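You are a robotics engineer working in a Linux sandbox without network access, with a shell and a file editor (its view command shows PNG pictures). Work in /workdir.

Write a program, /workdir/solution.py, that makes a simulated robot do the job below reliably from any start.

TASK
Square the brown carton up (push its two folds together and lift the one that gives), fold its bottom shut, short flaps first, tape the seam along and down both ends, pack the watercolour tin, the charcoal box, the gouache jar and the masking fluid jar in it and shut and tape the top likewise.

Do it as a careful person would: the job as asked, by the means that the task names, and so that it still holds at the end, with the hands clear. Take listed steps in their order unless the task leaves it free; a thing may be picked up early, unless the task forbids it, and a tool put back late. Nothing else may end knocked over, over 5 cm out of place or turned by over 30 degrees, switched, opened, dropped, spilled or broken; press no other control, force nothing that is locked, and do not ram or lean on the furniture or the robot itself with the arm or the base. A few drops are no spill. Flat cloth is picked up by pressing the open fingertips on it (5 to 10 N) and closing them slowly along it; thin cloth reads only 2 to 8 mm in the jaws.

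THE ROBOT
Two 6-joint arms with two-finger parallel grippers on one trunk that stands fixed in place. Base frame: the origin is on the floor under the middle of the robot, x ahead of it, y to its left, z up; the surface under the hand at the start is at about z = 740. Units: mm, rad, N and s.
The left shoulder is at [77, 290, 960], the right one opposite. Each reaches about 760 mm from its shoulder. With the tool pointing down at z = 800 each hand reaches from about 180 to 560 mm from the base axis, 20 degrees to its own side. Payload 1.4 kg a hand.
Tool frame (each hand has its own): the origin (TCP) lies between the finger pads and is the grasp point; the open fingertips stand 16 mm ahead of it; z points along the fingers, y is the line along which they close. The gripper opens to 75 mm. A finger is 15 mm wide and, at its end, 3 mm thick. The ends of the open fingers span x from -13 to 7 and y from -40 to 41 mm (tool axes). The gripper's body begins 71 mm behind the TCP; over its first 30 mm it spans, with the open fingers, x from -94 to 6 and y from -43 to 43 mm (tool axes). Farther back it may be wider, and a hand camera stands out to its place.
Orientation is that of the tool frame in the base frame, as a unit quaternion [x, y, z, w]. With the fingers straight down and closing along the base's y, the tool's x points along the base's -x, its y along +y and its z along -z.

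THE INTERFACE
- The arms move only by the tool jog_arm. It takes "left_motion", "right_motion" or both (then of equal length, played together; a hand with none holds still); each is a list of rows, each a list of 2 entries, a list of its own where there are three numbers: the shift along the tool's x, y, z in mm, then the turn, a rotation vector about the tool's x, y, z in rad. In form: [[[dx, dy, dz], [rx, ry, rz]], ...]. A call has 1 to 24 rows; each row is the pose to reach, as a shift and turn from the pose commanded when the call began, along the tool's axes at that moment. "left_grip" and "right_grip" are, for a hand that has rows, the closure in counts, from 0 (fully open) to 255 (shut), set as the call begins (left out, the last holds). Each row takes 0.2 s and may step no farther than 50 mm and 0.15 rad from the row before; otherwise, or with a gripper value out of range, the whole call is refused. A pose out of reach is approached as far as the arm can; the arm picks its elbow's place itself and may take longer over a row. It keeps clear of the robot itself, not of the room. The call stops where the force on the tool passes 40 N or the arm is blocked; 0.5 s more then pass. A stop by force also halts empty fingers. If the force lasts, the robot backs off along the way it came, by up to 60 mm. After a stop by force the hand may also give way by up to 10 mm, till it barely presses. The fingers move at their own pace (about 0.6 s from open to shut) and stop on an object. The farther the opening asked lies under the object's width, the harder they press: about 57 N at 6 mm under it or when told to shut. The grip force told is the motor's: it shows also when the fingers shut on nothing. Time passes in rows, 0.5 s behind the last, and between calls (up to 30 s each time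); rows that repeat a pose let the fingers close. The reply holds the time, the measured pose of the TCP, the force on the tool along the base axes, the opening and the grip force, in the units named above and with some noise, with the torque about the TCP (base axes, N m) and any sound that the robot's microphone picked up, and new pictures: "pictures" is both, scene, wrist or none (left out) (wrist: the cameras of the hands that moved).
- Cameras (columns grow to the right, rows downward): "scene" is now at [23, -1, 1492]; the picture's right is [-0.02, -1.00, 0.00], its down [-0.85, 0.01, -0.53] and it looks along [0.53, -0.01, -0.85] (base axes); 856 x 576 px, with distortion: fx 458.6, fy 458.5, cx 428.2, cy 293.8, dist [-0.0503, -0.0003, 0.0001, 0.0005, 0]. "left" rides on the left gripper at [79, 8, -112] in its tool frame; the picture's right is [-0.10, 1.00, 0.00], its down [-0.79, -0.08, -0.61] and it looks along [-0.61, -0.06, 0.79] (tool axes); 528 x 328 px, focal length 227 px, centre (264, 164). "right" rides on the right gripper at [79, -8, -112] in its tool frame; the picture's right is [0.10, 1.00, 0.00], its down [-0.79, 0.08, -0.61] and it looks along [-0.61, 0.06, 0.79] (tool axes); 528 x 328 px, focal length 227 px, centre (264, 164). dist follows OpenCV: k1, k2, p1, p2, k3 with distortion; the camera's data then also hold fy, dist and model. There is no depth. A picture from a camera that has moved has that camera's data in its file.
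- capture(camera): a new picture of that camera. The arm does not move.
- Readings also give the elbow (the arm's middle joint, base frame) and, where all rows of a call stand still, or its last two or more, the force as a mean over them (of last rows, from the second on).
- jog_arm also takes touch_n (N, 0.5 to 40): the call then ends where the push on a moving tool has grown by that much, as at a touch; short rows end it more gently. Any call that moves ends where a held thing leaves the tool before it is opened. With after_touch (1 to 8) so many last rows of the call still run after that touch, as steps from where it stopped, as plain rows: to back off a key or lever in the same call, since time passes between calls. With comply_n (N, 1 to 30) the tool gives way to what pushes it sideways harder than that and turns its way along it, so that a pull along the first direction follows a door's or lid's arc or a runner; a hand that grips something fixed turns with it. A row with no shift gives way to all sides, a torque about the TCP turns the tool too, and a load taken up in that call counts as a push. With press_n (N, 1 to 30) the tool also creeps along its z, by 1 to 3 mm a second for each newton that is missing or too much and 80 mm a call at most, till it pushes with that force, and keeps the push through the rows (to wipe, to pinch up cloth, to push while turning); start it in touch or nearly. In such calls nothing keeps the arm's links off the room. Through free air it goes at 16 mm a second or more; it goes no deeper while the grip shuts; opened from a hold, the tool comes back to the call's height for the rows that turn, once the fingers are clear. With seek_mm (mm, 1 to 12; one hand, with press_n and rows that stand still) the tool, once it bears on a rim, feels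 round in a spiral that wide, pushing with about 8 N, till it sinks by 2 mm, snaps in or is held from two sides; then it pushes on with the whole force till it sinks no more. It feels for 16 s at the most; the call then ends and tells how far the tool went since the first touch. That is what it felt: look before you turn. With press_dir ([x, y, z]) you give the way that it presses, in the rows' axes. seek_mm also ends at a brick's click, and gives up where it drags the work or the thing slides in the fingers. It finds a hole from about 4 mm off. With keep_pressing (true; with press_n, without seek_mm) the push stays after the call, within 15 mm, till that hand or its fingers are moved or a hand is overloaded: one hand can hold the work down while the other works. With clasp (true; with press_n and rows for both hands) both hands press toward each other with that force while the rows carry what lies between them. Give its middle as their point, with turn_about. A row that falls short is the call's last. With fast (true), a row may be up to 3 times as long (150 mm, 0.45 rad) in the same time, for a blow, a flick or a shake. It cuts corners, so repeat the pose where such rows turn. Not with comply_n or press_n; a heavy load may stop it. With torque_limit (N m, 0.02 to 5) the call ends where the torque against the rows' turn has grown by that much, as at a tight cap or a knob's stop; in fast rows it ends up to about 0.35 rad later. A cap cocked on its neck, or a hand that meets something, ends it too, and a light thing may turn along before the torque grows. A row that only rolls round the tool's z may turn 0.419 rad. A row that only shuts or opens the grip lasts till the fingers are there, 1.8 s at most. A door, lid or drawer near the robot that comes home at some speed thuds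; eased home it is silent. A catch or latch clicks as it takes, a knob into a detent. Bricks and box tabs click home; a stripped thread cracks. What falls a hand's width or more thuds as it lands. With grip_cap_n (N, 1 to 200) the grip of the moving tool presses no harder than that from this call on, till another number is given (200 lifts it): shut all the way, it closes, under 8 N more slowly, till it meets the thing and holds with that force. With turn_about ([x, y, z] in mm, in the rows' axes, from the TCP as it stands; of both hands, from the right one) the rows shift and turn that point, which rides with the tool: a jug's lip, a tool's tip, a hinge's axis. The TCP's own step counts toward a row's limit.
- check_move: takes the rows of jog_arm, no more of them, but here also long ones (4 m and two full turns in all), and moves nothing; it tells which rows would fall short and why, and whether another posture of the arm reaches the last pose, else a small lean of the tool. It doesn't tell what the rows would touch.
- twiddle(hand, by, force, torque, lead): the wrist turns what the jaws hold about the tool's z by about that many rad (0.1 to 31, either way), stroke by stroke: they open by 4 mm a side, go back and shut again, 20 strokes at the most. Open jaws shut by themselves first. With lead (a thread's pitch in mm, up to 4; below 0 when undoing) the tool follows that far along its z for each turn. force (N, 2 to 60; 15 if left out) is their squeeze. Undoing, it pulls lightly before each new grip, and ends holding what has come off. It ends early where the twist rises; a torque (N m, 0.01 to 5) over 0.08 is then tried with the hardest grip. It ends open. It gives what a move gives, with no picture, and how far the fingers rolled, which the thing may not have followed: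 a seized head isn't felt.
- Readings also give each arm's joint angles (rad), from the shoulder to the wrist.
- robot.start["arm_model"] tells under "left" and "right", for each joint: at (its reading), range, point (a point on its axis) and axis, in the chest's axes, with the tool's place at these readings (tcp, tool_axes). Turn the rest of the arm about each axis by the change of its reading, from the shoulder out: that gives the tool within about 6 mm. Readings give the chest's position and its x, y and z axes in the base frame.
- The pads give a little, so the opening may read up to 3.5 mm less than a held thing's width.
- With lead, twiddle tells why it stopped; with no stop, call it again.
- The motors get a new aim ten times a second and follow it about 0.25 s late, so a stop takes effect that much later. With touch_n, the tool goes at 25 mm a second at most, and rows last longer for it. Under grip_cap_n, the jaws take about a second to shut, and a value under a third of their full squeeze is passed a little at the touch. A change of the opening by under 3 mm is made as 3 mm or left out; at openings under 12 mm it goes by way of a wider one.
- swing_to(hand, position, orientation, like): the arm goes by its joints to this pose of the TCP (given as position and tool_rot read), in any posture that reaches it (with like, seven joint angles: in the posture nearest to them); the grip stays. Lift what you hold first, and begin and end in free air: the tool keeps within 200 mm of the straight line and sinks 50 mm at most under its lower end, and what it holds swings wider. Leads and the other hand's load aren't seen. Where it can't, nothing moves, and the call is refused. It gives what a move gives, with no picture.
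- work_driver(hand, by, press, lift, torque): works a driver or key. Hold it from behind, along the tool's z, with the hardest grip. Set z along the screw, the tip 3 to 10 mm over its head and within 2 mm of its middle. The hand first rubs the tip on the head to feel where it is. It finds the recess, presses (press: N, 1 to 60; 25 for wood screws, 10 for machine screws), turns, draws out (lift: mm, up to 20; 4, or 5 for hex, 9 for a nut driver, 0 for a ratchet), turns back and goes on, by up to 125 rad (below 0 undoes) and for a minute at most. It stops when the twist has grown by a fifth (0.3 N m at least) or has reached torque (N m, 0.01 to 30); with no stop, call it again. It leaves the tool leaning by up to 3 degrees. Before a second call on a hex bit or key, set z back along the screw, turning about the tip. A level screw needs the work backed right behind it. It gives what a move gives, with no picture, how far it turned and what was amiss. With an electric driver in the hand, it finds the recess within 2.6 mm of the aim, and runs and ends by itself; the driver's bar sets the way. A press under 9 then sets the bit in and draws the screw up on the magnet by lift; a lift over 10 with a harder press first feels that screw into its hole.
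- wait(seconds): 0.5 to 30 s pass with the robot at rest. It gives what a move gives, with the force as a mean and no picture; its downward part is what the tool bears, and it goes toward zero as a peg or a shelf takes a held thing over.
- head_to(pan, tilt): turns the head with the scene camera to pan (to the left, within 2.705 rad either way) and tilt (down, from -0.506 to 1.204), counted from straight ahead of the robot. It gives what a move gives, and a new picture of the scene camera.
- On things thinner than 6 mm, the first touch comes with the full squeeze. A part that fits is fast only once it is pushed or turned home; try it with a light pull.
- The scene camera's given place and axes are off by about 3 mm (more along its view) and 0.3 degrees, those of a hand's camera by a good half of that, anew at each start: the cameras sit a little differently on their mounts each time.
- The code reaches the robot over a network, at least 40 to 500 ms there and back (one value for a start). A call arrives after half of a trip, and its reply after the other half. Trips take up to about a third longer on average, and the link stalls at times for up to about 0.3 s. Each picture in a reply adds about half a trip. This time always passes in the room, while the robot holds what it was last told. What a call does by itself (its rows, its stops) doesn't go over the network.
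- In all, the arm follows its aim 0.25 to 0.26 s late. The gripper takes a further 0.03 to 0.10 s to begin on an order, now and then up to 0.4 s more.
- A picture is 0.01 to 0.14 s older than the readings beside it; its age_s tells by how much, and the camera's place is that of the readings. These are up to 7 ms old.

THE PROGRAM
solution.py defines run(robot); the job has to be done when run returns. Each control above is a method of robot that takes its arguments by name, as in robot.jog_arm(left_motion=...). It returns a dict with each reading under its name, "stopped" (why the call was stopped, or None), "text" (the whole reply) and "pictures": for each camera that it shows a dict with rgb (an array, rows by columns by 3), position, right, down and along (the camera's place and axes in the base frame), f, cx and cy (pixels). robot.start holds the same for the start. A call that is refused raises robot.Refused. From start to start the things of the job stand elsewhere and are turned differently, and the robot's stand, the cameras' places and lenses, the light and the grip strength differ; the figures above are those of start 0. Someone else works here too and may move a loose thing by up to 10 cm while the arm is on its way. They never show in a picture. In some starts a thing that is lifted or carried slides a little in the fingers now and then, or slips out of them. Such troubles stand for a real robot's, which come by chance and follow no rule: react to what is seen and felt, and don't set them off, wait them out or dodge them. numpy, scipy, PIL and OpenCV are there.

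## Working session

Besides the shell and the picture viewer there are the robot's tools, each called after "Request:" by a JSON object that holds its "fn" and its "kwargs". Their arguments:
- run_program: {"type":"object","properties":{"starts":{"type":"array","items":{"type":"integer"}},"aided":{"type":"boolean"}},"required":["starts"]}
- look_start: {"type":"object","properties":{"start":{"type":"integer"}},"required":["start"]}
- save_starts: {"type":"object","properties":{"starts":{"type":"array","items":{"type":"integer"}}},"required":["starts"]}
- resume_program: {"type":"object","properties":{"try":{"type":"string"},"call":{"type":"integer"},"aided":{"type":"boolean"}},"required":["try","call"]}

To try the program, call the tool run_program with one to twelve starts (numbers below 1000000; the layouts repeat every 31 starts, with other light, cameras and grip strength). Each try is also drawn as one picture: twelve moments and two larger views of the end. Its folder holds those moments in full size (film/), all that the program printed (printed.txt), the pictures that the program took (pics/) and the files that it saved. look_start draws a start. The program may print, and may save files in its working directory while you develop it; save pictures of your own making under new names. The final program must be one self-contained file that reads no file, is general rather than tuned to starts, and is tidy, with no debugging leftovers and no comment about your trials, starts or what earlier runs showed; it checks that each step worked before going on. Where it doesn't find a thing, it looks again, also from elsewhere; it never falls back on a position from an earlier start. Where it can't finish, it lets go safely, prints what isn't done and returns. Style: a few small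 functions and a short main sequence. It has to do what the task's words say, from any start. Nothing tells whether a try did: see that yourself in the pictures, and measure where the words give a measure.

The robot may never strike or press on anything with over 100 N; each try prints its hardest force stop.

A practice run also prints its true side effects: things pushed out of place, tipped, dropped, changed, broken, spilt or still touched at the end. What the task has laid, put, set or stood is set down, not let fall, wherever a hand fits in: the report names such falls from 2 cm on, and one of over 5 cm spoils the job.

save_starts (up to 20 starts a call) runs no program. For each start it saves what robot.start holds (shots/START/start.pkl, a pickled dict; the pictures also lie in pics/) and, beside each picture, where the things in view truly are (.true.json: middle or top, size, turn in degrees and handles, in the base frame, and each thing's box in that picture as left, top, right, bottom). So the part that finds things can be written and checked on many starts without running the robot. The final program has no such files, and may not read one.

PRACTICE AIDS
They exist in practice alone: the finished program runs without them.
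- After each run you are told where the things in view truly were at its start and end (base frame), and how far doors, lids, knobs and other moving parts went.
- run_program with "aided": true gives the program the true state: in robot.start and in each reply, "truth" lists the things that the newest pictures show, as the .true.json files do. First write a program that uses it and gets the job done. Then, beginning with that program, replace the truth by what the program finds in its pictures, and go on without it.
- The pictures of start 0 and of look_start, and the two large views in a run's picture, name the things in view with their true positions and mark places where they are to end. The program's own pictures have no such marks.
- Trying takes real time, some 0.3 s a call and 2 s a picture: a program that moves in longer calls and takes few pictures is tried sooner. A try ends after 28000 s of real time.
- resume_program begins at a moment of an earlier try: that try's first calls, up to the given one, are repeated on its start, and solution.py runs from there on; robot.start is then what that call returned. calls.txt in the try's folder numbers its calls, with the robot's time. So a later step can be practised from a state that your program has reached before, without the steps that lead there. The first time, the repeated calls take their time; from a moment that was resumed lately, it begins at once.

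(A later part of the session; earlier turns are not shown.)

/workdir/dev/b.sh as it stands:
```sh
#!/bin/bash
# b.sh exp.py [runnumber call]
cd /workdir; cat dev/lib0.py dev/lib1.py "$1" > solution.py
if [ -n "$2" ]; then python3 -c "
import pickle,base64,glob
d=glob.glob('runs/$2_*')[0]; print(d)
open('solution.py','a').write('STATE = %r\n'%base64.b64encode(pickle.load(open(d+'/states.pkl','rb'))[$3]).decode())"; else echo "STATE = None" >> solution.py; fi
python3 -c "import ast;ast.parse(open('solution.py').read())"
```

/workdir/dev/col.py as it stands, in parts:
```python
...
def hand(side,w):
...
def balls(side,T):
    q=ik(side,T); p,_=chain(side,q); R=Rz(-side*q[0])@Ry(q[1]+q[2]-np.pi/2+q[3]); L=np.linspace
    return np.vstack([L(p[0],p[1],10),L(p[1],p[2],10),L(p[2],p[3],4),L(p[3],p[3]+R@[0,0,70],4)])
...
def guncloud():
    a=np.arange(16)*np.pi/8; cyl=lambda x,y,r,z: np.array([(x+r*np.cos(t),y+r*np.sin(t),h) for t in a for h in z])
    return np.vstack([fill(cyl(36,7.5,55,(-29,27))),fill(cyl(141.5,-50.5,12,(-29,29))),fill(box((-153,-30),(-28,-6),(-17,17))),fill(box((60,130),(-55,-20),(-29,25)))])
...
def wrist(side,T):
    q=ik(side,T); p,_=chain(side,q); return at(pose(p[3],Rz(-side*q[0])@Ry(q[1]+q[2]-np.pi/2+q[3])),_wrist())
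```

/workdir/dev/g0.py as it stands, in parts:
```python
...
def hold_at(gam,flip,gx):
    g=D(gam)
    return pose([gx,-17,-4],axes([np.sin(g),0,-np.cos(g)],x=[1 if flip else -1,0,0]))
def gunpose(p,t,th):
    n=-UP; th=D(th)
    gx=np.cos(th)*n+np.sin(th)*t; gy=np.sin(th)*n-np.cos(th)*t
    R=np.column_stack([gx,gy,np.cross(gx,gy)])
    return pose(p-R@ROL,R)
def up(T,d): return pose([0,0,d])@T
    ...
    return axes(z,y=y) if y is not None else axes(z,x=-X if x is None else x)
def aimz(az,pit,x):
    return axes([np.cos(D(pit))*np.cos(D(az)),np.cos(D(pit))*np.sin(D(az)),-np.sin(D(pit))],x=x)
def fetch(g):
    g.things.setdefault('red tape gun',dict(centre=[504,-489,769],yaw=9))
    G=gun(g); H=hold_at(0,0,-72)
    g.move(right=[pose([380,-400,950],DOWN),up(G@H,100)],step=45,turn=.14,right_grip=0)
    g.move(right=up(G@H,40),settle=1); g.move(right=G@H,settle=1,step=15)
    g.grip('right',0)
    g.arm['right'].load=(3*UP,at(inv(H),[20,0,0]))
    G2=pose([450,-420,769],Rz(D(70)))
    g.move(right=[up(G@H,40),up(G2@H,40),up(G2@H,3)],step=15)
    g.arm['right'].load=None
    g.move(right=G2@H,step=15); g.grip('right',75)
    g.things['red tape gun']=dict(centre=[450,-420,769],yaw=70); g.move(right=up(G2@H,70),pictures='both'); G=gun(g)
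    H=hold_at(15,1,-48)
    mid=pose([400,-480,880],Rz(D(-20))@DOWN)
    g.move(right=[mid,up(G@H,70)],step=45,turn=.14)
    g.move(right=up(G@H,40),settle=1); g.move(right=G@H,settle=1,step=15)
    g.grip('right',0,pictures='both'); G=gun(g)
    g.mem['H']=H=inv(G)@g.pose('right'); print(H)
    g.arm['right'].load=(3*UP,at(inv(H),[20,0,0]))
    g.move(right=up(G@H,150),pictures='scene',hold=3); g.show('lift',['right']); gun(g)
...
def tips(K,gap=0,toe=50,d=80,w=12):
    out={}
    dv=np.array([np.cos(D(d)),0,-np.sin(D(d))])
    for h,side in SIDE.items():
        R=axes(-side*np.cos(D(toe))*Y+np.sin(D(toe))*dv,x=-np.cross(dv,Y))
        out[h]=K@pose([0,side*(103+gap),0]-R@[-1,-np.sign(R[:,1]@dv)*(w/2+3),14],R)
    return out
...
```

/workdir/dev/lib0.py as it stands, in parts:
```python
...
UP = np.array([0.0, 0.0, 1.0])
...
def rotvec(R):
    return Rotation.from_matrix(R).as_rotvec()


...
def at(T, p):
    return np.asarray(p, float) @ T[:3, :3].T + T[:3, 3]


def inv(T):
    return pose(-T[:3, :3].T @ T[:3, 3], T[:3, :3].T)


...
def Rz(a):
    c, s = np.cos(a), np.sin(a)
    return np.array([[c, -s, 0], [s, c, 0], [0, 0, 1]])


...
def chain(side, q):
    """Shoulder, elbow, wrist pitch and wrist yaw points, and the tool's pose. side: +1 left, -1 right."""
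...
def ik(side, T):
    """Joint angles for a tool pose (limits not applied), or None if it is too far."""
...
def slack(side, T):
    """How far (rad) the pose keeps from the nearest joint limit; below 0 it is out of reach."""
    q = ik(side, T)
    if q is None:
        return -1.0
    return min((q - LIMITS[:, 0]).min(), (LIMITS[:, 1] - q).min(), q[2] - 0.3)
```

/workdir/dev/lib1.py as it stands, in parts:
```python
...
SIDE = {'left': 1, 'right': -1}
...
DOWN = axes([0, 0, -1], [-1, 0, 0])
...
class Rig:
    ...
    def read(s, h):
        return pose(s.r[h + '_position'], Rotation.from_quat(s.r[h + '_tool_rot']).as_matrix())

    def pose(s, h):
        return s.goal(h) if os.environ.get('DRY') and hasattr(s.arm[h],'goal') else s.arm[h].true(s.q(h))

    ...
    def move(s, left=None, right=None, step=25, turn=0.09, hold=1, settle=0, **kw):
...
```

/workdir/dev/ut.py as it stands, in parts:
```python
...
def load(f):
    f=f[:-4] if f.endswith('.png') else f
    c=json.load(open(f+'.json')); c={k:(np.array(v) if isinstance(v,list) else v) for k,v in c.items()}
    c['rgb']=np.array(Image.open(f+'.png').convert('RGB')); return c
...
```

```bash
cd /workdir/dev; for f in e7 e15 e16 e17 e18 e19 e28 e29; do echo "## $f"; cat $f.py; done; cat col.py; cat dry.py
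```

```text
## e7

def frame(g):
    t = g.things['brown carton']
    yaw=np.radians(t['yaw']); a=-np.array([np.cos(yaw),np.sin(yaw),0]); b=np.array([-np.sin(yaw),np.cos(yaw),0])
    return np.array([*t['centre'][:2],740.]),a,b

def main(g):
    O,a,b=frame(g)
    P=g.pose('right')
    for d in ((10,10),(20,20),(30,35),(45,50),(60,65),(80,90)):
        g.move(right=pose(-a*d[0]+UP*d[1])@P,step=15,pictures='scene'); g.show(d); g.angles()
    g.call('wait',seconds=20); g.call('capture',camera='scene'); g.angles()
## e15

def main(g):
    K=pose([417,-86,908])
    def P(an,r=55,o=6,tl=25):
        c,s=np.cos(D(an)),np.sin(D(an))
        return {h:K@tip(np.array([-5,sd*(101-r*s+o*c),r*c+o*s]),lean(15,-sd*tl)) for h,sd in SIDE.items()}
    g.move(right=up(g.goal('right'),15),right_grip=255)
    a=P(0,55,25,35)
    g.move(left=pose([-40,60,25])@a['left'],right=pose([0,-30,35])@a['right'],left_grip=255,step=40,turn=.14)
    g.move(**a,settle=1,pictures='both'); g.show('near'); flaps(g)
    for an,tl in ((15,32),(30,30),(60,25),(90,25)):
        g.move(**P(an,tl=tl),step=12,pictures='scene'); g.show(an); flaps(g)
    g.move(**P(60),step=12); g.move(**P(30),step=12,pictures='scene'); flaps(g)
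    for an,tl in ((60,25),(90,25),(110,22),(125,20),(140,18)):
        g.move(**P(an,tl=tl,o=2),step=12,pictures='scene'); g.show(an); flaps(g)
    g.move(**P(90),step=12); g.move(**P(40,70,20,30),step=20,pictures='scene'); flaps(g)
## e16

def main(g):
    K=pose([419,-88,908])
    def S(i,z,tl=18): return {h:K@tip(np.array([-5,sd*(101-i),z]),lean(15,-sd*tl)) for h,sd in SIDE.items()}
    def push(F):
        for h in SIDE: g.arm[h].push=(-F*UP,np.array([0,0,14.]))
    push(4); g.move(**S(36,-45),step=10,pictures='scene'); g.show('deep'); flaps(g)
    push(7); g.move(**S(33,-50),step=10,pictures='scene'); g.show('deep'); flaps(g)
    g.call('wait',seconds=5); g.call('capture',camera='scene'); flaps(g)
    push(0); g.move(**S(45,-10),step=15); g.move(**S(50,50,25),step=15,pictures='both'); flaps(g)
    def P(an,r=55,o=6):
        c,s=np.cos(D(an)),np.sin(D(an))
        return {h:K@tip(np.array([-sd*(71-r*s+o*c),0,4+r*c+o*s]),lean(15,-sd*40,x=sd*Y)) for h,sd in SIDE.items()}
    a=P(0,55,22)
    g.move(**{h:T for h,T in S(30,95,35).items()},step=30)
    g.move(**{h:pose([0,SIDE[h]*20,38])@T for h,T in a.items()},step=40,turn=.14)
    g.move(**a,settle=1,pictures='both'); g.show('near'); flaps(g)
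    for an in (15,30,45,60,75,90,100):
        g.move(**P(an),step=12,pictures='scene'); g.show(an); flaps(g)
## e17

def main(g):
    K=pose([419,-88,908])
    def P(an,r=56,o=6):
        c,s=np.cos(D(an)),np.sin(D(an))
        return {h:K@tip(np.array([-sd*(71-r*s+o*c),sd*an/12,4+r*c+o*s]),lean(20,-sd*54,x=sd*Y)) for h,sd in SIDE.items()}
    g.move(**P(0,56,22))
    F={h:np.zeros(3) for h in SIDE}
    for an,f in ((0,0),(8,4),(18,5.5),(30,6),(42,6),(55,6),(68,6),(80,6),(90,6),(92,6)):
        for h,sd in SIDE.items():
            g.arm[h].push=(f*np.array([sd*np.cos(D(an)),0,-np.sin(D(an))])+F[h],np.array([0,0,14.]))
        g.move(**P(an),step=12,pictures='scene'); g.show(an); flaps(g)
        for h in SIDE: F[h]+=0.15*(g.goal(h)[:3,3]-g.pose(h)[:3,3])
    print(F)
## e18

def main(g):
    K=pose([424,-92,914],Rz(D(-9)))
    for h in SIDE: g.arm[h].push=None
    g.move(**{h:pose([-sd*15,sd*10,70])@g.goal(h) for h,sd in SIDE.items()},step=12,pictures='scene'); flaps(g)
    g.move(**{h:pose([-sd*15,sd*80,20])@g.goal(h) for h,sd in SIDE.items()},pictures='scene'); flaps(g)
    fetch(g); flaps(g)
    R=K[:3,:3]@aimz(-75,45,-UP)
    def L(z,y=70): return pose(at(K,[0,y,z])-R@[7,0,16],R)
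    g.move(left=L(75),left_grip=0,settle=1,pictures='both'); flaps(g)
    for z,F,w in ((45,1,75),(30,5,70),(15,8,60),(0,12,50)):
        g.arm['left'].push=(-F*UP,np.array([7,0,16.]))
        g.move(left=L(z),left_grip=int(255*(1-w/75)),step=8,pictures='scene'); g.show(z,['left']); flaps(g)
## e19

def main(g):
    K=pose([424,-92,914],Rz(D(-7))); H=g.mem['H']; t=K[:3,1]
    def P(y,z,th): return gunpose(at(K,[0,y,z]),t,th)@H
    def st(tag):
        G=inv(K)@g.pose('right')@inv(H); print(tag,g.n,'roller',at(G,ROL),'axis',G[:3,2]*57,'F',g.r['right_contact_force'],'FL',g.r['left_contact_force'],[(k,g.r[k]) for k in g.r if k not in g.robot.start]); flaps(g)
    def push(y,z): g.arm['right'].push=(y*t+z*UP,at(inv(H),ROL))
    g.move(right=[up(g.goal('right'),30),P(-190,0,10),P(-135,-45,10)],step=30,turn=.12,settle=1,pictures='both'); st('near'); g.call('capture',camera='left')
    g.move(right=P(-116,-45,10),step=6); st('touch')
    push(5,0); g.move(right=P(-115,-45,10),step=6,hold=4,pictures='both'); st('press')
    push(5,2); g.move(right=P(-115,-20,10),step=5,pictures='both'); st('up')
    g.move(right=P(-115,0,10),step=5,pictures='both'); st('up')
    push(4,-3); g.move(right=P(-111,9,5),step=5)
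    push(2,-5); g.move(right=P(-100,12,0),step=5,pictures='both'); st('corner'); g.call('capture',camera='left')
    g.move(right=P(-60,12,-5),step=6,pictures='both'); st('top'); g.call('capture',camera='left')
    g.move(right=P(-20,12,-5),step=6,pictures='both'); st('top'); g.call('capture',camera='left')
## e28

def main(g):
    A=pose([424,-93,740],Rz(D(-7))); B=pose([380,-80,740])
    g.mem['zc']=121; stroke(g,A,B,(-73,73),(0,174),150)
    g.mem['zc']=72; stroke(g,B,pose([380,-80,740]),(-121,53),(0,144),122)
## e29

def main(g):
    g.things['inside']=dict(top=[430,-110,0],yaw=-65)
    carry(g,pose([424,-93,740],Rz(D(-7))),pose([430,-110,740],Rz(D(25))),135)
    K=where(g,914)
    g.travel(left=look(at(K,[0,100,-30]),np.array([500,280,930.]),'left'),left_grip=0)
    unpark(g,pose([451,-423,769],Rz(D(70))))
    T=Tape(g,K); P,st,push=T.P,T.st,T.push
    g.move(right=[up(g.goal('right'),30),P(-190,60,0),P(50,50,-25)],step=30,turn=.12,settle=1); g.move(right=P(50,12,-25),step=6)
    push(0,-4)
    for y,th in ((50,-25),(75,-40),(97,-52)):
        g.move(right=P(y,12,th),step=6,turn=.05,pictures='scene'); st(y)
    push(0,0)
    for y,z,th in ((108,6,-55),(111,-5,-55),(107,-20,-55),(102,-35,-55),(97,-50,-55),(92,-65,-55),(87,-75,-55),(84,-75,-45),(81,-75,-35),(78,-75,-25),(75,-75,-15)):
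        g.move(right=P(y,z,th),step=5,turn=.05,pictures='scene'); st((y,z))
        if 'snap' in g.r.get('heard',''): break
    g.move(right=[P(130,-70,-45),P(140,60,-30),P(-200,80,0)],step=25,pictures='scene'); st('away')
    g.call('capture',camera='left')
# design-time collision checker
from ut import *
import itertools
from scipy.spatial import cKDTree, ConvexHull
from functools import lru_cache
def box(x,y,z): return np.array(list(itertools.product(x,y,z)),float)
def fill(P,d=7):
    H=ConvexHull(P); o=[]
    for s in H.simplices:
        a,b,c=P[s]; n=int(max(np.linalg.norm(a-b),np.linalg.norm(a-c),np.linalg.norm(b-c))/d)+1
        o+=[a+(b-a)*i/n+(c-a)*j/n for i in range(n+1) for j in range(n+1-i)]
    o=np.array(o); return o[np.unique(np.round(o/4),axis=0,return_index=True)[1]]
@lru_cache(None)
def hand(side,w):
    P=[]
    for s in (1,-1):
        P.append(np.r_[box((-13,7),(s*w/2,s*(w/2+3)),(16,)),box((-62,7),(s*w/2,s*(w/2+25)),(-58,))])
        P.append(box((-85,7),(s*w/2,s*(w/2+25)),(-60,-71)))
    P.append(box((-94,6),(-43,43),(-71,-88)))
    a=np.arange(8)*np.pi/4
    P.append(np.array([(-44+32*np.cos(t),32*np.sin(t),z) for t in a for z in (-85,-190)]))
    P.append(box((77,103),(side*8-13,side*8+13),(-107,-133)))
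    P.append(np.r_[box((-20,),(-5,5),(-100,-110)),box((85,),(side*8-5,side*8+5),(-115,-125))])
    return np.vstack([fill(p) for p in P])
def balls(side,T):
    q=ik(side,T); p,_=chain(side,q); R=Rz(-side*q[0])@Ry(q[1]+q[2]-np.pi/2+q[3]); L=np.linspace
    return np.vstack([L(p[0],p[1],10),L(p[1],p[2],10),L(p[2],p[3],4),L(p[3],p[3]+R@[0,0,70],4)])
def between(TL,TR,wl=0,wr=0,extra=None):
    A,B=at(TL,hand(1,wl)),at(TR,hand(-1,wr))
    if extra is not None: B=np.vstack([B,extra])
    a,b=balls(1,TL),balls(-1,TR); tA,tB=cKDTree(A),cKDTree(B)
    return min(tA.query(B)[0].min(),tA.query(b)[0].min()-38,tB.query(a)[0].min()-38,cKDTree(a).query(b)[0].min()-76)
def dbox(P,F,lo,hi):
    p=at(inv(F),P); d=np.maximum(np.array(lo)-p,p-np.array(hi))
    return np.linalg.norm(np.maximum(d,0),axis=1)+np.minimum(d.max(1),0)
def panels(K,short=(0,0),long=(0,0)):
    # K: rim centre (short hinge height), x across, y along
    o={}
    for s,a in zip((1,-1),short):
        o['wallS%d'%s]=(K,(-73,s*101-2,-168),(73,s*101+2,0)); o['flapS%d'%s]=(K@pose([0,s*101,0],Rx(s*np.radians(a))),(-69,-2,0),(69,2,70))
    for s,a in zip((1,-1),long):
        o['wallL%d'%s]=(K,(s*71-2,-103,-168),(s*71+2,103,4)); o['flapL%d'%s]=(K@pose([s*71,0,4],Ry(-s*np.radians(a))),(-2,-100,0),(2,100,71))
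    return o
def clear(side,T,w,pan,skip=0):
    P=hand(side,w); P=at(T,P[P[:,2]<16-skip]); return {k:round(float(dbox(P,*v).min())) for k,v in pan.items()}
@lru_cache(None)
def guncloud():
    a=np.arange(16)*np.pi/8; cyl=lambda x,y,r,z: np.array([(x+r*np.cos(t),y+r*np.sin(t),h) for t in a for h in z])
    return np.vstack([fill(cyl(36,7.5,55,(-29,27))),fill(cyl(141.5,-50.5,12,(-29,29))),fill(box((-153,-30),(-28,-6),(-17,17))),fill(box((60,130),(-55,-20),(-29,25)))])
@lru_cache(None)
def _wrist():
    a=np.arange(12)*np.pi/6
    return np.vstack([fill(np.array([(32*np.cos(t),32*np.sin(t),z) for t in a for z in (30,100)])),fill(box((-100,0),(-32,32),(30,75)))])
def wrist(side,T):
    q=ik(side,T); p,_=chain(side,q); return at(pose(p[3],Rz(-side*q[0])@Ry(q[1]+q[2]-np.pi/2+q[3])),_wrist())
# kinematic dry run of solution.py: dry.py START
import sys,pickle,json; sys.path.insert(0,'/workdir/dev')
from lib0 import *
class R:
    def __init__(s,n):
        s.start=pickle.load(open(f'/workdir/shots/{n}/start.pkl','rb')); T={}
        for c in ['scene','left','right']:
            for t in json.load(open(f'/workdir/shots/{n}/pics/000_{c}.true.json'))['things']: T[t['name']]=t
        T.setdefault('red tape gun',dict(name='red tape gun',centre=[504,-489,769],yaw=9)); s.start['truth']=list(T.values())
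    def __getattr__(s,k): return lambda **kw: s.start
import io,contextlib,os
os.chdir('/tmp'); os.environ['DRY']='1'; G={}; exec(open('/workdir/solution.py').read(),G)
with contextlib.redirect_stdout(io.StringIO() if len(sys.argv)<3 else sys.stdout): r=R(int(sys.argv[1])); G.get('STATE') and r.start.update(truth=[]); G['run'](r)
print('dry ok')
```

View /workdir/start0/pics/000_scene.png

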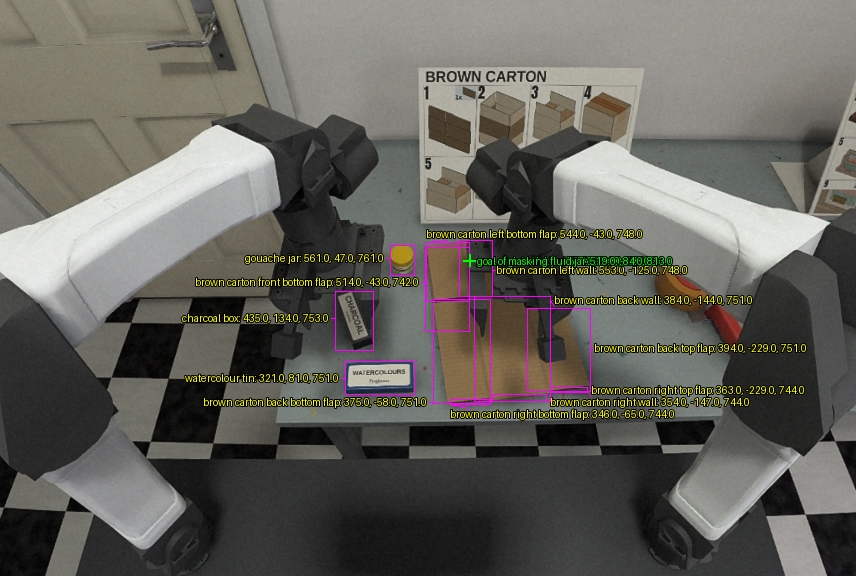

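```bash
cd /workdir/dev; cat s8.py; cat > s12.py <<'E'
from col import *
D=np.radians; X,Y=np.eye(3)[:2]
src=open('g0.py').read(); exec(src[:src.index('def up(')]); exec(src[src.index('def aimz'):src.index('def fetch')])
H=hold_at(15,1,-48)
path=[(-135,-45,10),(-115,-45,10),(-115,0,10),(-100,12,0),(-20,12,-5),(30,12,-20),(70,12,-40),(100,12,-52),(113,0,-55),(113,-40,-55),(113,-75,-55),(113,-75,-20)]
def bodyclear(T):
    p=chain(-1,ik(-1,T))[0]; return p[2:,0].min()
for top in (914,846):
  for cx,cy in ((430,-110),(430,-170),(470,-110),(470,-50),(500,-110)):
    for yaw in (15,25,35,45,55):
        K=pose([cx,cy,top],Rz(D(yaw)))
        G=[gunpose(at(K,[0,y,z]),K[:3,1],th) for y,z,th in path]
        sl=[slack(-1,g@H) for g in G]
        if min(sl)<0.03: print(top,cx,cy,yaw,'gun unreachable',np.round(sl,2)); continue
        R=[]
        for g in G[4:]:
            T=g@H; R.append((cKDTree(np.vstack([at(T,hand(-1,22)),at(g,guncloud()),wrist(-1,T)])[::2]),cKDTree(balls(-1,T))))
        best=[]
        for y in (-30,30):
          for az in (-180,-150,-120,-90):
            for pit in (45,60):
              for xr in (-UP,UP,Y,-Y):
                Rr=K[:3,:3]@aimz(az,pit,xr); L=pose(at(K,[55,y,0])-Rr@[0,0,16],Rr)
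                s=slack(1,L)
                if s<0.08: continue
                A=np.vstack([at(L,hand(1,0)),wrist(1,L)]); A=A[np.linalg.norm(A-L[:3,3],axis=1)>30][::3]; a=balls(1,L)
                c=min(min(t.query(A)[0].min(),t.query(a)[0].min()-38,b.query(A)[0].min()-38,b.query(a)[0].min()-76) for t,b in R)
                best.append((round(c),y,az,pit,xr.tolist(),round(s,2)))
        best.sort(reverse=True)
        print(top,cx,cy,yaw,'slack %.2f'%min(sl),'minx %d'%min(bodyclear(g@H) for g in G),best[:2])
E
time python3 s12.py
```

```text
from lib0 import *
D=np.radians; SIDE={'left':1,'right':-1}
exec(open('g0.py').read())
import itertools
path=[(-115,-45,0),(-115,0,0),(0,12,-10),(60,12,-30),(100,12,-55),(115,-3,-65),(113,-45,-65),(113,-45,-40)]
for top in (914,844):
  res=[]
  for x,y,psi,gam,gx in itertools.product((400,440),(-60,-100,-140,-180,-220,-260),(75,90,105,120,135,150),(-15,0,15,30),(-48,)):
    K=pose([x,y,top],Rz(D(psi-90))); H=hold_at(gam,1,gx)
    s=[slack(-1,gunpose(at(K,[0,a,b]),K[:3,1],th)@H) for a,b,th in path]
    res.append((min(s),x,y,psi,gam,np.round(s,2)))
  res.sort(key=lambda r:-r[0])
  for r in [r for r in res if r[1]==440][:14]+[r for r in res if r[1]==400][:4]: print(top,'%.2f'%r[0],*r[1:])
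914 430 -110 15 slack 0.35 minx 186 [(-37, 30, -120, 45, [0.0, 0.0, 1.0], np.float64(0.25)), (-40, 30, -120, 60, [0.0, 0.0, 1.0], np.float64(0.2))]
914 430 -110 25 slack 0.45 minx 146 [(-35, 30, -90, 60, [0.0, 1.0, 0.0], np.float64(0.62)), (-35, 30, -90, 60, [-0.0, -0.0, -1.0], np.float64(0.62))]
914 430 -110 35 slack 0.56 minx 115 [(-2, 30, -150, 45, [0.0, 0.0, 1.0], np.float64(0.13)), (-13, 30, -120, 45, [0.0, 1.0, 0.0], np.float64(0.84))]
914 430 -110 45 slack 0.60 minx 92 [(40, -30, -150, 45, [0.0, 0.0, 1.0], np.float64(0.2)), (36, 30, -150, 45, [0.0, 0.0, 1.0], np.float64(0.26))]
914 430 -110 55 slack 0.39 minx 78 [(39, 30, -150, 45, [0.0, 1.0, 0.0], np.float64(0.67)), (25, 30, -150, 60, [0.0, 1.0, 0.0], np.float64(0.3))]
914 430 -170 15 slack 0.39 minx 183 [(-36, 30, -120, 45, [0.0, 0.0, 1.0], np.float64(0.11)), (-39, 30, -90, 45, [0.0, 1.0, 0.0], np.float64(0.72))]
914 430 -170 25 slack 0.49 minx 143 [(-34, 30, -90, 45, [0.0, 1.0, 0.0], np.float64(0.92)), (-34, 30, -90, 45, [-0.0, -0.0, -1.0], np.float64(0.92))]
914 430 -170 35 slack 0.58 minx 112 [(2, 30, -120, 45, [0.0, 1.0, 0.0], np.float64(0.62)), (-7, 30, -120, 45, [-0.0, -0.0, -1.0], np.float64(0.77))]
914 430 -170 45 slack 0.39 minx 89 [(36, 30, -150, 45, [0.0, 0.0, 1.0], np.float64(0.11)), (17, 30, -120, 45, [0.0, 1.0, 0.0], np.float64(0.92))]
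914 430 -170 55 slack 0.18 minx 75 [(39, 30, -150, 45, [0.0, 1.0, 0.0], np.float64(0.53)), (17, 30, -120, 45, [0.0, 1.0, 0.0], np.float64(1.12))]
914 470 -110 15 slack 0.42 minx 220 [(-64, 30, -90, 45, [0.0, 1.0, 0.0], np.float64(0.72)), (-64, 30, -90, 45, [-0.0, -0.0, -1.0], np.float64(0.72))]
914 470 -110 25 slack 0.53 minx 180 [(-35, 30, -90, 60, [0.0, 1.0, 0.0], np.float64(0.14)), (-35, 30, -90, 60, [-0.0, -0.0, -1.0], np.float64(0.14))]
914 470 -110 35 slack 0.66 minx 147 [(-27, 30, -90, 45, [0.0, 1.0, 0.0], np.float64(1.09)), (-27, 30, -90, 45, [-0.0, -0.0, -1.0], np.float64(1.09))]
914 470 -110 45 slack 0.61 minx 123 [(36, 30, -150, 45, [0.0, 0.0, 1.0], np.float64(0.3)), (17, 30, -120, 45, [0.0, 1.0, 0.0], np.float64(0.88))]
914 470 -110 55 slack 0.41 minx 107 [(39, 30, -150, 45, [0.0, 1.0, 0.0], np.float64(0.36)), (17, 30, -120, 45, [0.0, 1.0, 0.0], np.float64(1.11))]
914 470 -50 15 slack 0.38 minx 223 [(-56, 30, -120, 45, [0.0, 0.0, 1.0], np.float64(0.11)), (-63, 30, -90, 60, [0.0, 1.0, 0.0], np.float64(0.37))]
914 470 -50 25 slack 0.50 minx 183 [(-34, 30, -120, 45, [0.0, 0.0, 1.0], np.float64(0.2)), (-36, 30, -120, 60, [0.0, 0.0, 1.0], np.float64(0.18))]
914 470 -50 35 slack 0.62 minx 150 [(-21, 30, -120, 45, [-0.0, -0.0, -1.0], np.float64(0.75)), (-34, 30, -90, 60, [0.0, 1.0, 0.0], np.float64(0.7))]
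914 470 -50 45 slack 0.73 minx 126 [(7, 30, -150, 45, [0.0, 0.0, 1.0], np.float64(0.33)), (1, 30, -120, 45, [0.0, 1.0, 0.0], np.float64(0.92))]
914 470 -50 55 slack 0.59 minx 110 [(40, -30, -150, 45, [0.0, 0.0, 1.0], np.float64(0.16)), (39, 30, -150, 45, [0.0, 1.0, 0.0], np.float64(0.45))]
914 500 -110 15 slack 0.47 minx 247 [(-62, 30, -90, 45, [0.0, 1.0, 0.0], np.float64(0.4)), (-62, 30, -90, 45, [-0.0, -0.0, -1.0], np.float64(0.4))]
914 500 -110 25 slack 0.59 minx 206 [(-36, 30, -90, 45, [0.0, 1.0, 0.0], np.float64(0.72)), (-36, 30, -90, 45, [-0.0, -0.0, -1.0], np.float64(0.72))]
914 500 -110 35 slack 0.73 minx 172 [(-34, 30, -90, 45, [0.0, 1.0, 0.0], np.float64(0.91)), (-34, 30, -90, 45, [-0.0, -0.0, -1.0], np.float64(0.91))]
914 500 -110 45 slack 0.62 minx 147 [(8, 30, -120, 45, [0.0, 1.0, 0.0], np.float64(0.63)), (-2, 30, -120, 45, [-0.0, -0.0, -1.0], np.float64(0.77))]
914 500 -110 55 slack 0.38 minx 129 [(17, 30, -120, 45, [0.0, 1.0, 0.0], np.float64(0.92)), (17, -30, -120, 45, [0.0, 1.0, 0.0], np.float64(0.22))]
846 430 -110 15 slack 0.35 minx 186 [(-37, 30, -120, 45, [0.0, 0.0, 1.0], np.float64(0.25)), (-40, 30, -90, 45, [0.0, 1.0, 0.0], np.float64(1.06))]
846 430 -110 25 slack 0.45 minx 146 [(-17, 30, -120, 45, [0.0, 1.0, 0.0], np.float64(0.73)), (-26, 30, -120, 45, [-0.0, -0.0, -1.0], np.float64(0.86))]
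846 430 -110 35 slack 0.56 minx 115 [(12, 30, -120, 45, [0.0, 1.0, 0.0], np.float64(0.92)), (-1, 30, -150, 45, [0.0, 0.0, 1.0], np.float64(0.37))]
846 430 -110 45 slack 0.41 minx 92 [(40, -30, -150, 45, [0.0, 0.0, 1.0], np.float64(0.2)), (36, 30, -150, 45, [0.0, 1.0, 0.0], np.float64(0.54))]
846 430 -110 55 slack 0.24 minx 78 [(39, 30, -150, 45, [0.0, 1.0, 0.0], np.float64(0.83)), (39, -30, -150, 45, [0.0, 1.0, 0.0], np.float64(0.29))]
846 430 -170 15 slack 0.39 minx 183 [(-34, 30, -90, 45, [0.0, 1.0, 0.0], np.float64(0.91)), (-34, 30, -90, 45, [-0.0, -0.0, -1.0], np.float64(0.91))]
846 430 -170 25 slack 0.49 minx 143 [(-15, 30, -120, 45, [-0.0, -0.0, -1.0], np.float64(0.66)), (-30, 30, -90, 60, [0.0, 1.0, 0.0], np.float64(0.48))]
846 430 -170 35 slack 0.39 minx 112 [(26, 30, -150, 45, [0.0, 0.0, 1.0], np.float64(0.11)), (17, 30, -120, 45, [0.0, 1.0, 0.0], np.float64(0.82))]
846 430 -170 45 slack 0.27 minx 89 [(36, 30, -150, 45, [0.0, 0.0, 1.0], np.float64(0.11)), (17, 30, -120, 45, [0.0, 1.0, 0.0], np.float64(1.07))]
846 430 -170 55 slack 0.07 minx 75 [(39, 30, -150, 45, [0.0, 1.0, 0.0], np.float64(0.74)), (25, 30, -150, 60, [0.0, 1.0, 0.0], np.float64(0.15))]
846 470 -110 15 slack 0.42 minx 220 [(-40, 30, -120, 45, [0.0, 0.0, 1.0], np.float64(0.16)), (-65, 30, -90, 45, [0.0, 1.0, 0.0], np.float64(0.9))]
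846 470 -110 25 slack 0.53 minx 180 [(-31, 30, -120, 45, [-0.0, -0.0, -1.0], np.float64(0.57)), (-35, 30, -90, 60, [0.0, 1.0, 0.0], np.float64(0.56))]
846 470 -110 35 slack 0.57 minx 147 [(-5, 30, -120, 45, [0.0, 1.0, 0.0], np.float64(0.75)), (-10, 30, -120, 45, [-0.0, -0.0, -1.0], np.float64(0.92))]
846 470 -110 45 slack 0.39 minx 123 [(36, 30, -150, 45, [0.0, 0.0, 1.0], np.float64(0.3)), (17, 30, -120, 45, [0.0, 1.0, 0.0], np.float64(1.01))]
846 470 -110 55 slack 0.22 minx 107 [(39, 30, -150, 45, [0.0, 1.0, 0.0], np.float64(0.61)), (17, 30, -120, 45, [0.0, 1.0, 0.0], np.float64(1.13))]
846 470 -50 15 slack 0.38 minx 223 [(-43, 30, -90, 45, [0.0, 1.0, 0.0], np.float64(0.98)), (-43, 30, -90, 45, [-0.0, -0.0, -1.0], np.float64(0.98))]
846 470 -50 25 slack 0.50 minx 183 [(-20, 30, -120, 45, [0.0, 0.0, 1.0], np.float64(0.2)), (-30, 30, -120, 60, [0.0, 0.0, 1.0], np.float64(0.18))]
846 470 -50 35 slack 0.62 minx 150 [(-12, 30, -120, 45, [0.0, 1.0, 0.0], np.float64(0.86)), (-21, 30, -120, 45, [-0.0, -0.0, -1.0], np.float64(0.87))]
846 470 -50 45 slack 0.53 minx 126 [(17, 30, -120, 45, [0.0, 1.0, 0.0], np.float64(0.94)), (14, 30, -150, 45, [0.0, 0.0, 1.0], np.float64(0.46))]
846 470 -50 55 slack 0.36 minx 110 [(40, -30, -150, 45, [0.0, 0.0, 1.0], np.float64(0.16)), (39, 30, -150, 45, [0.0, 1.0, 0.0], np.float64(0.69))]
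846 500 -110 15 slack 0.47 minx 247 [(-64, 30, -90, 45, [0.0, 1.0, 0.0], np.float64(0.66)), (-64, 30, -90, 45, [-0.0, -0.0, -1.0], np.float64(0.66))]
846 500 -110 25 slack 0.59 minx 206 [(-34, 30, -90, 45, [0.0, 1.0, 0.0], np.float64(0.9)), (-34, 30, -90, 45, [-0.0, -0.0, -1.0], np.float64(0.9))]
846 500 -110 35 slack 0.57 minx 172 [(-15, 30, -120, 45, [-0.0, -0.0, -1.0], np.float64(0.67)), (-29, 30, -90, 60, [0.0, 1.0, 0.0], np.float64(0.47))]
846 500 -110 45 slack 0.39 minx 147 [(34, 30, -150, 45, [0.0, 0.0, 1.0], np.float64(0.22)), (17, 30, -120, 45, [0.0, 1.0, 0.0], np.float64(0.83))]
846 500 -110 55 slack 0.23 minx 129 [(17, 30, -120, 45, [0.0, 1.0, 0.0], np.float64(1.08)), (17, -30, -120, 45, [0.0, 1.0, 0.0], np.float64(0.54))]
real	0m17.825s
user	0m17.884s
sys	0m0.044s
```

```bash
cd /workdir/dev; cat > e30.py <<'E'

def main(g):
    g.move(left=pose([350,420,950],DOWN),right=pose([400,-300,1000],DOWN),step=45)
    first=True
    for top in (914,846):
      for gam in (15,0):
        H=hold_at(gam,1,-48)
        for cx,cy,yaw in ((430,-110,45),(430,-110,55),(430,-50,55),(430,-50,70),(400,-50,55),(400,-110,50),(460,-80,60),(430,0,65)):
            K=pose([cx,cy,top],Rz(D(yaw)))
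            path=[(-115,0,10),(-20,12,-5),(70,12,-40),(100,12,-52),(113,0,-52),(113,-40,-52),(113,-75,-52),(113,-75,-20)]
            Ts=[gunpose(at(K,[0,y,z]),K[:3,1],th)@H for y,z,th in path]
            rel=[inv(g.arm['right'].cmd)@T for T in Ts]
            try:
                r=g.robot.check_move(right_motion=[[T[:3,3].tolist(),rotvec(T[:3,:3]).tolist()] for T in rel])
                t=r['text']
            except Exception as e: t=str(e)
            p=np.array([chain(-1,ik(-1,T))[0][2:] for T in Ts]).reshape(-1,3)
            print(top,gam,cx,cy,yaw,'sl %.2f'%min(slack(-1,T) for T in Ts),p[p[:,0].argmin()].round(),t[:150].replace('\n',' '))
E
cat g0.py e30.py > x.py; ./b.sh dev/x.py
```

```text
(no output)
```

Request:
{"fn": "run_program", "kwargs": {"starts": [1], "aided": true}}

```text
start 1: the program ran to its end; ended at 13 s after 33 calls; force stops 0; side effects: none; picture: runs/055_start1/film.png
truly, at the start (base frame, mm): brown carton middle [402.0, -53.0, 742.0], turned -97.0 degrees; watercolour tin middle [436.0, 133.0, 751.0], turned 90.0 degrees; brown carton inside top [358.0, -48.0, 813.0], turned -97.0 degrees; charcoal box middle [624.0, 222.0, 753.0], turned 26.0 degrees; gouache jar middle [421.0, 218.0, 761.0], turned 131.0 degrees; masking fluid jar middle [577.0, 105.0, 761.0], turned -72.0 degrees; brown carton back bottom flap middle [300.0, -182.0, 751.0], turned to 0.0 degrees (shut 90.0, open 0.0); brown carton front bottom flap middle [317.0, -43.0, 742.0], turned to 0.0 degrees (shut 90.0, open 0.0); brown carton left bottom flap middle [324.0, -14.0, 748.0], turned to 0.0 degrees (shut 90.0, open 0.0); brown carton back wall middle [386.0, -192.0, 751.0], turned to 178.0 degrees (shut 90.0, open 0.0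); brown carton left wall middle [406.0, -23.0, 748.0], turned to 2.0 degrees (shut 90.0, open 0.0); brown carton left top flap middle [488.0, -33.0, 748.0], turned to 0.0 degrees (shut 90.0, open 0.0); brown carton back top flap middle [472.0, -202.0, 751.0], turned to 0.0 degrees (shut 90.0, open 0.0); brown carton front top flap middle [488.0, -63.0, 742.0], turned to 0.0 degrees (shut 90.0, open 0.0)
truly, at the end (base frame, mm): brown carton middle [402.0, -53.0, 742.0], turned -97.0 degrees; watercolour tin middle [436.0, 133.0, 751.0], turned 90.0 degrees; brown carton inside top [358.0, -48.0, 813.0], turned -97.0 degrees; charcoal box middle [624.0, 222.0, 753.0], turned 26.0 degrees; gouache jar middle [421.0, 218.0, 761.0], turned 131.0 degrees; masking fluid jar middle [577.0, 105.0, 761.0], turned -72.0 degrees; brown carton back wall middle [386.0, -192.0, 751.0], turned to 178.0 degrees (shut 90.0, open 0.0); brown carton back top flap middle [472.0, -202.0, 751.0], turned to 0.0 degrees (shut 90.0, open 0.0); brown carton back bottom flap middle [300.0, -182.0, 751.0], turned to 0.0 degrees (shut 90.0, open 0.0); red tape gun middle [504.0, -489.0, 769.0], turned 9.0 degrees; brown carton front top flap middle [488.0, -63.0, 742.0], turned to 0.0 degrees (shut 90.0, open 0.0); brown carton front bottom flap middle [317.0, -43.0, 742.0], turned to 0.0 degrees (shut 90.0, open 0.0); brown carton left wall middle [406.0, -23.0, 748.0], turned to 2.0 degrees (shut 90.0, open 0.0); brown carton left top flap middle [488.0, -33.0, 748.0], turned to 0.0 degrees (shut 90.0, open 0.0); brown carton left bottom flap middle [324.0, -14.0, 748.0], turned to 0.0 degrees (shut 90.0, open 0.0); carton leaflet middle [750.0, -93.0, 873.0], turned -99.0 degrees
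truly, parts that move: brown carton back bottom flap turns from 90 (shut) to 0 (open) degrees: 0 at the start, 0 to 0 on the way, 0 at the end; brown carton front bottom flap turns from 90 (shut) to 0 (open) degrees: 0 at the start, 0 to 0 on the way, 0 at the end; brown carton left bottom flap turns from 90 (shut) to 0 (open) degrees: 0 at the start, 0 to 0 on the way, 0 at the end; brown carton back wall turns from 90 (shut) to 0 (open) degrees: 178 at the start, 178 to 178 on the way, 178 at the end; brown carton left wall turns from 90 (shut) to 0 (open) degrees: 2 at the start, 2 to 2 on the way, 2 at the end; brown carton left top flap turns from 90 (shut) to 0 (open) degrees: 0 at the start, 0 to 0 on the way, 0 at the end; brown carton back top flap turns from 90 (shut) to 0 (open) degrees: 0 at the start, 0 to 0 on the way, 0 at the end; brown carton front top flap turns from 90 (shut) to 0 (open) degrees: 0 at the start, 0 to 0 on the way, 0 at the end
1 [  97.  -97. 1084.] every row is in reach
914 0 430 -50 70 sl 0.13 [  94. -179. 1009.] every row is in reach
914 0 400 -50 55 sl 0.30 [  75.  -98. 1084.] every row is in reach
914 0 400 -110 50 sl 0.28 [  77. -130. 1084.] every row is in reach
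914 0 460 -80 60 sl 0.24 [ 114. -152. 1044.] every row is in reach
914 0 430 0 65 sl 0.30 [  97. -103. 1044.] every row is in reach
846 15 430 -110 45 sl 0.43 [  97.  -65. 1059.] every row is in reach
846 15 430 -110 55 sl 0.30 [  84. -123. 1057.] every row is in reach
846 15 430 -50 55 sl 0.42 [  86.  -64. 1057.] every row is in reach
846 15 430 -50 70 sl 0.18 [  80. -153. 1055.] every row is in reach
846 15 400 -50 55 sl 0.44 [  63.  -64. 1059.] every row is in reach
846 15 400 -110 50 sl 0.32 [  67.  -94. 1060.] every row is in reach
846 15 460 -80 60 sl 0.28 [ 103. -122.  980.] every row is in reach
846 15 430 0 65 sl 0.37 [  82.  -73. 1015.] every row is in reach
846 0 430 -110 45 sl -0.07 [ 104. -102.  941.] right hand would fall short: row 7 (row 7: joint 4 at its end (1 is at the shoulder); short by 10.0 mm and 0.0 rad; another posture of the arm reaches
846 0 430 -110 55 sl -0.26 [  94. -156. 1016.] right hand would fall short: row 7, 8 (row 7: joint 4 at its end (1 is at the shoulder); short by 30.0 mm and 0.0 rad; another posture of the arm reac
846 0 430 -50 55 sl -0.07 [  97.  -97. 1016.] right hand would fall short: row 7 (row 7: joint 4 at its end (1 is at the shoulder); short by 8.0 mm and 0.0 rad; another posture of the arm reaches 
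846 0 430 -50 70 sl -0.35 [  94. -179.  976.] right hand would fall short: row 7, 8 (row 7: joint 4 at its end (1 is at the shoulder); short by 35.0 mm and 0.0 rad; another posture of the arm reac
846 0 400 -50 55 sl -0.08 [  75.  -98. 1016.] right hand would fall short: row 7 (row 7: joint 4 at its end (1 is at the shoulder); short by 10.0 mm and 0.0 rad; another posture of the arm reaches
846 0 400 -110 50 sl -0.18 [  77. -130. 1016.] right hand would fall short: row 7, 8 (row 7: joint 4 at its end (1 is at the shoulder); short by 24.0 mm and 0.0 rad; another posture of the arm reac
846 0 460 -80 60 sl -0.22 [ 114. -152.  976.] right hand would fall short: row 7, 8 (row 7: joint 4 at its end (1 is at the shoulder); short by 28.0 mm and 0.0 rad; another posture of the arm reac
846 0 430 0 65 sl -0.08 [  97. -103.  976.] right hand would fall short: row 7 (row 7: joint 4 at its end (1 is at the shoulder); short by 11.0 mm and 0.0 rad; another posture of the arm reaches
```

```bash
cd /workdir; cut -c1-110 runs/055_start1/printed.txt | head -16; grep -c body runs/055_start1/printed.txt; python3 - <<'E'
import pickle
s=pickle.load(open('shots/1/start.pkl','rb'))
print(s.keys()); print(s['text'][:300])
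E
grep -l "robot's body" runs/*/printed.txt | head -3 | xargs -I{} grep -m2 "body" {} | cut -c1-400
```

```text
914 15 430 -110 45 sl 0.61 [  97.  -65. 1127.] every row is in reach
914 15 430 -110 55 sl 0.39 [  84. -123. 1085.] every row is in reach
914 15 430 -50 55 sl 0.62 [  86.  -64. 1050.] every row is in reach
914 15 430 -50 70 sl 0.28 [  80. -153. 1123.] every row is in reach
914 15 400 -50 55 sl 0.62 [  63.  -64. 1127.] every row is in reach
914 15 400 -110 50 sl 0.50 [  67.  -94. 1128.] every row is in reach
914 15 460 -80 60 sl 0.41 [ 103. -122. 1123.] every row is in reach
914 15 430 0 65 sl 0.58 [  82.  -73. 1123.] every row is in reach
914 0 430 -110 45 sl 0.30 [ 104. -102. 1084.] every row is in reach
914 0 430 -110 55 sl 0.21 [  94. -156. 1084.] every row is in reach
914 0 430 -50 55 sl 0.31 [  97.  -97. 1084.] every row is in reach
914 0 430 -50 70 sl 0.13 [  94. -179. 1009.] every row is in reach
914 0 400 -50 55 sl 0.30 [  75.  -98. 1084.] every row is in reach
914 0 400 -110 50 sl 0.28 [  77. -130. 1084.] every row is in reach
914 0 460 -80 60 sl 0.24 [ 114. -152. 1044.] every row is in reach
914 0 430 0 65 sl 0.30 [  97. -103. 1044.] every row is in reach
0
dict_keys(['stopped', 'text', 'clock', 'left_position', 'left_tool_rot', 'left_contact_force', 'left_moment', 'left_width', 'left_grip_force', 'left_joint angles', 'left_elbow', 'right_position', 'right_tool_rot', 'right_contact_force', 'right_moment', 'right_width', 'right_grip_force', 'right_joint angles', 'right_elbow', 'chest position', 'chest axes', 'head pan, tilt', 'pictures', 'arm_model'])
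clock: 0.0
left_position: [336.2, 207.0, 949.5]
left_tool_rot: [0.004, 1.0, 0.002, 0.0]
left_contact_force: [0.7, 0.4, 0.8]
left_moment: [0.0, 0.0, 0.0]
left_width: 75.1
left_grip_force: 0.0
left_joint angles: [0.286, 0.243, 0.0, 1.674, 1.227, 1.574, 0.276]
left_elbow: [140.1, 276.9, 1215.9]
right_p
SHORT 6 right hand out of reach, approached as far as the arm can row 9 (row 9: the arm would meet the robot's body; short by 5.0 mm and 0.122 rad)
SHORT 7 right hand out of reach, approached as far as the arm can row 1 (row 1: the arm would meet the robot's body; short by 6.0 mm and 0.0 rad)
30 0 -1 -180 [460, 205] right hand would fall short: row 16, 17, 18 (row 16: the arm would meet the robot's body; short by 8.0 mm and 0.0 rad; no clear posture reaches the last pose from here; it does with the tool turned by [-0.192, 0.367, -0.314] rad about the base axes)
30 0 -1 -120 [460, 205] right hand would fall short: row 16, 17, 18 (row 16: the arm would meet the robot's body; short by 8.0 mm and 0.0 rad; no clear posture reaches the last pose from here; it does with the tool turned by [0.0, 0.262, 0.0] rad about the base axes)
```

```bash
cd /workdir/dev; cat > s13.py <<'E'
from col import *
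D=np.radians; X,Y=np.eye(3)[:2]; SIDE={'left':1,'right':-1}
exec(open('g0.py').read())
H=hold_at(15,1,-48)
path=[(-135,-45,10),(-115,-45,10),(-115,0,10),(-100,12,0),(-20,12,-5),(30,12,-20),(70,12,-40),(100,12,-52),(113,0,-52),(113,-40,-52),(113,-75,-52),(113,-75,-20)]
def trees(G): return [(cKDTree(np.vstack([at(g@H,hand(-1,22)),at(g,guncloud()),wrist(-1,g@H)])[::2]),cKDTree(balls(-1,g@H))) for g in G]
def clr(L,R,w,skip):
    A=np.vstack([at(L,hand(1,w)),wrist(1,L)]); A=A[np.linalg.norm(A-L[:3,3],axis=1)>skip][::3]; a=balls(1,L)
    return round(min(min(t.query(A)[0].min(),t.query(a)[0].min()-38,b.query(A)[0].min()-38,b.query(a)[0].min()-76) for t,b in R))
for top in (914,846):
  for cx,cy in ((410,-60),(440,-60),(440,-110),(470,-80)):
    for yaw in (50,60):
        K=pose([cx,cy,top],Rz(D(yaw)))
        G=[gunpose(at(K,[0,y,z]),K[:3,1],th) for y,z,th in path]
        sl=[slack(-1,g@H) for g in G]
        R=trees(G[4:]); o=[]
        for az,pit,xr in ((-150,45,Y),(-165,45,Y),(-165,55,Y),(-180,45,Y),(-165,45,UP),(-165,45,-UP)):
            Rr=K[:3,:3]@aimz(az,pit,xr); L=pose(at(K,[52,20,0])-Rr@[0,0,16],Rr); s=slack(1,L)
            o.append('%d/%.1f'%(clr(L,R,0,70),s) if s>0 else '-')
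        R=trees(G[:5]); o.append('|')
        for az in (-75,-90,-105):
            Rr=K[:3,:3]@aimz(az,45,-UP); L=pose(at(K,[0,70,0])-Rr@[7,0,16],Rr); s=slack(1,L)
            o.append('%d/%.1f'%(clr(L,R,50,0),s) if s>0 else '-')
        o.append('| clasp')
        for d in (48,65,80,100):
            T=tips(up(K,-40),0,48,d); o.append('%.1f,%.1f'%(slack(1,T['left']),slack(-1,T['right'])))
        print(top,cx,cy,yaw,'sl %.2f'%min(sl),*o)
E
time python3 s13.py
```

```text
914 410 -60 50 sl 0.64 39/0.6 - - - 39/0.3 14/0.2 | 59/1.1 66/1.0 59/1.0 | clasp 0.6,0.0 0.6,-1.0 0.5,-1.0 0.4,-1.0
914 410 -60 60 sl 0.46 42/0.8 51/0.4 35/0.3 - 39/0.4 14/0.6 | 59/1.0 66/1.0 59/1.0 | clasp 0.3,-1.0 0.3,-1.0 0.3,-1.0 0.2,-1.0
914 440 -60 50 sl 0.64 31/0.4 - - - 39/0.1 14/0.1 | 59/1.1 66/1.1 59/1.1 | clasp 0.7,-1.0 0.7,-1.0 0.6,-1.0 0.5,-1.0
914 440 -60 60 sl 0.47 42/0.7 51/0.3 35/0.1 - 39/0.4 14/0.4 | 59/1.1 66/1.1 59/1.1 | clasp 0.5,-1.0 0.4,-1.0 0.3,-1.0 0.2,-1.0
914 440 -110 50 sl 0.51 42/0.3 - - - 39/0.1 - | 59/1.2 66/1.3 59/1.3 | clasp 0.7,-1.0 0.6,-1.0 0.5,-1.0 0.4,-1.0
914 440 -110 60 sl 0.29 42/0.8 51/0.1 - - 39/0.2 14/0.5 | 59/1.0 66/1.2 59/1.3 | clasp 0.4,-1.0 0.3,-1.0 0.3,-1.0 0.1,-1.0
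914 470 -80 50 sl 0.60 - - - - - - | 59/1.3 66/1.3 59/1.3 | clasp 0.8,-1.0 0.7,-1.0 0.6,-1.0 0.5,-1.0
914 470 -80 60 sl 0.41 42/0.6 - - - 39/0.4 14/0.3 | 59/1.1 66/1.3 59/1.3 | clasp 0.5,-1.0 0.4,-1.0 0.4,-1.0 0.2,-1.0
846 410 -60 50 sl 0.49 42/0.8 41/0.3 32/0.3 - 39/0.5 14/0.5 | 59/0.9 66/0.9 59/0.9 | clasp 0.6,0.2 0.5,-1.0 0.5,-1.0 0.4,-1.0
846 410 -60 60 sl 0.34 42/0.8 51/0.7 35/0.6 54/0.2 39/0.4 14/0.8 | 59/1.0 66/0.9 59/0.9 | clasp 0.3,-1.0 0.3,-1.0 0.3,-1.0 0.2,-1.0
846 440 -60 50 sl 0.48 34/0.6 - - - 39/0.3 14/0.3 | 59/1.0 66/0.9 59/1.0 | clasp 0.6,-1.0 0.6,-1.0 0.6,-1.0 0.5,-1.0
846 440 -60 60 sl 0.33 42/0.8 51/0.5 35/0.4 - 39/0.4 14/0.7 | 59/1.1 66/1.0 59/1.0 | clasp 0.5,-1.0 0.4,-1.0 0.3,-1.0 0.2,-1.0
846 440 -110 50 sl 0.38 42/0.6 - - - 39/0.4 14/0.3 | 59/1.2 66/1.1 59/1.1 | clasp 0.7,-1.0 0.6,-1.0 0.5,-1.0 0.4,-1.0
846 440 -110 60 sl 0.18 42/0.9 51/0.5 35/0.3 - 39/0.2 14/0.7 | 59/1.0 66/1.2 59/1.1 | clasp 0.4,-1.0 0.3,-1.0 0.3,-1.0 0.1,-1.0
846 470 -80 50 sl 0.43 36/0.3 - - - - - | 59/1.2 66/1.1 59/1.1 | clasp 0.8,-1.0 0.7,-1.0 0.6,-1.0 0.5,-1.0
846 470 -80 60 sl 0.28 42/0.8 51/0.0 - - 39/0.4 14/0.6 | 59/1.1 66/1.1 59/1.1 | clasp 0.5,-1.0 0.4,-1.0 0.4,-1.0 0.2,-1.0
real	0m6.170s
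user	0m6.296s
sys	0m0.039s
```

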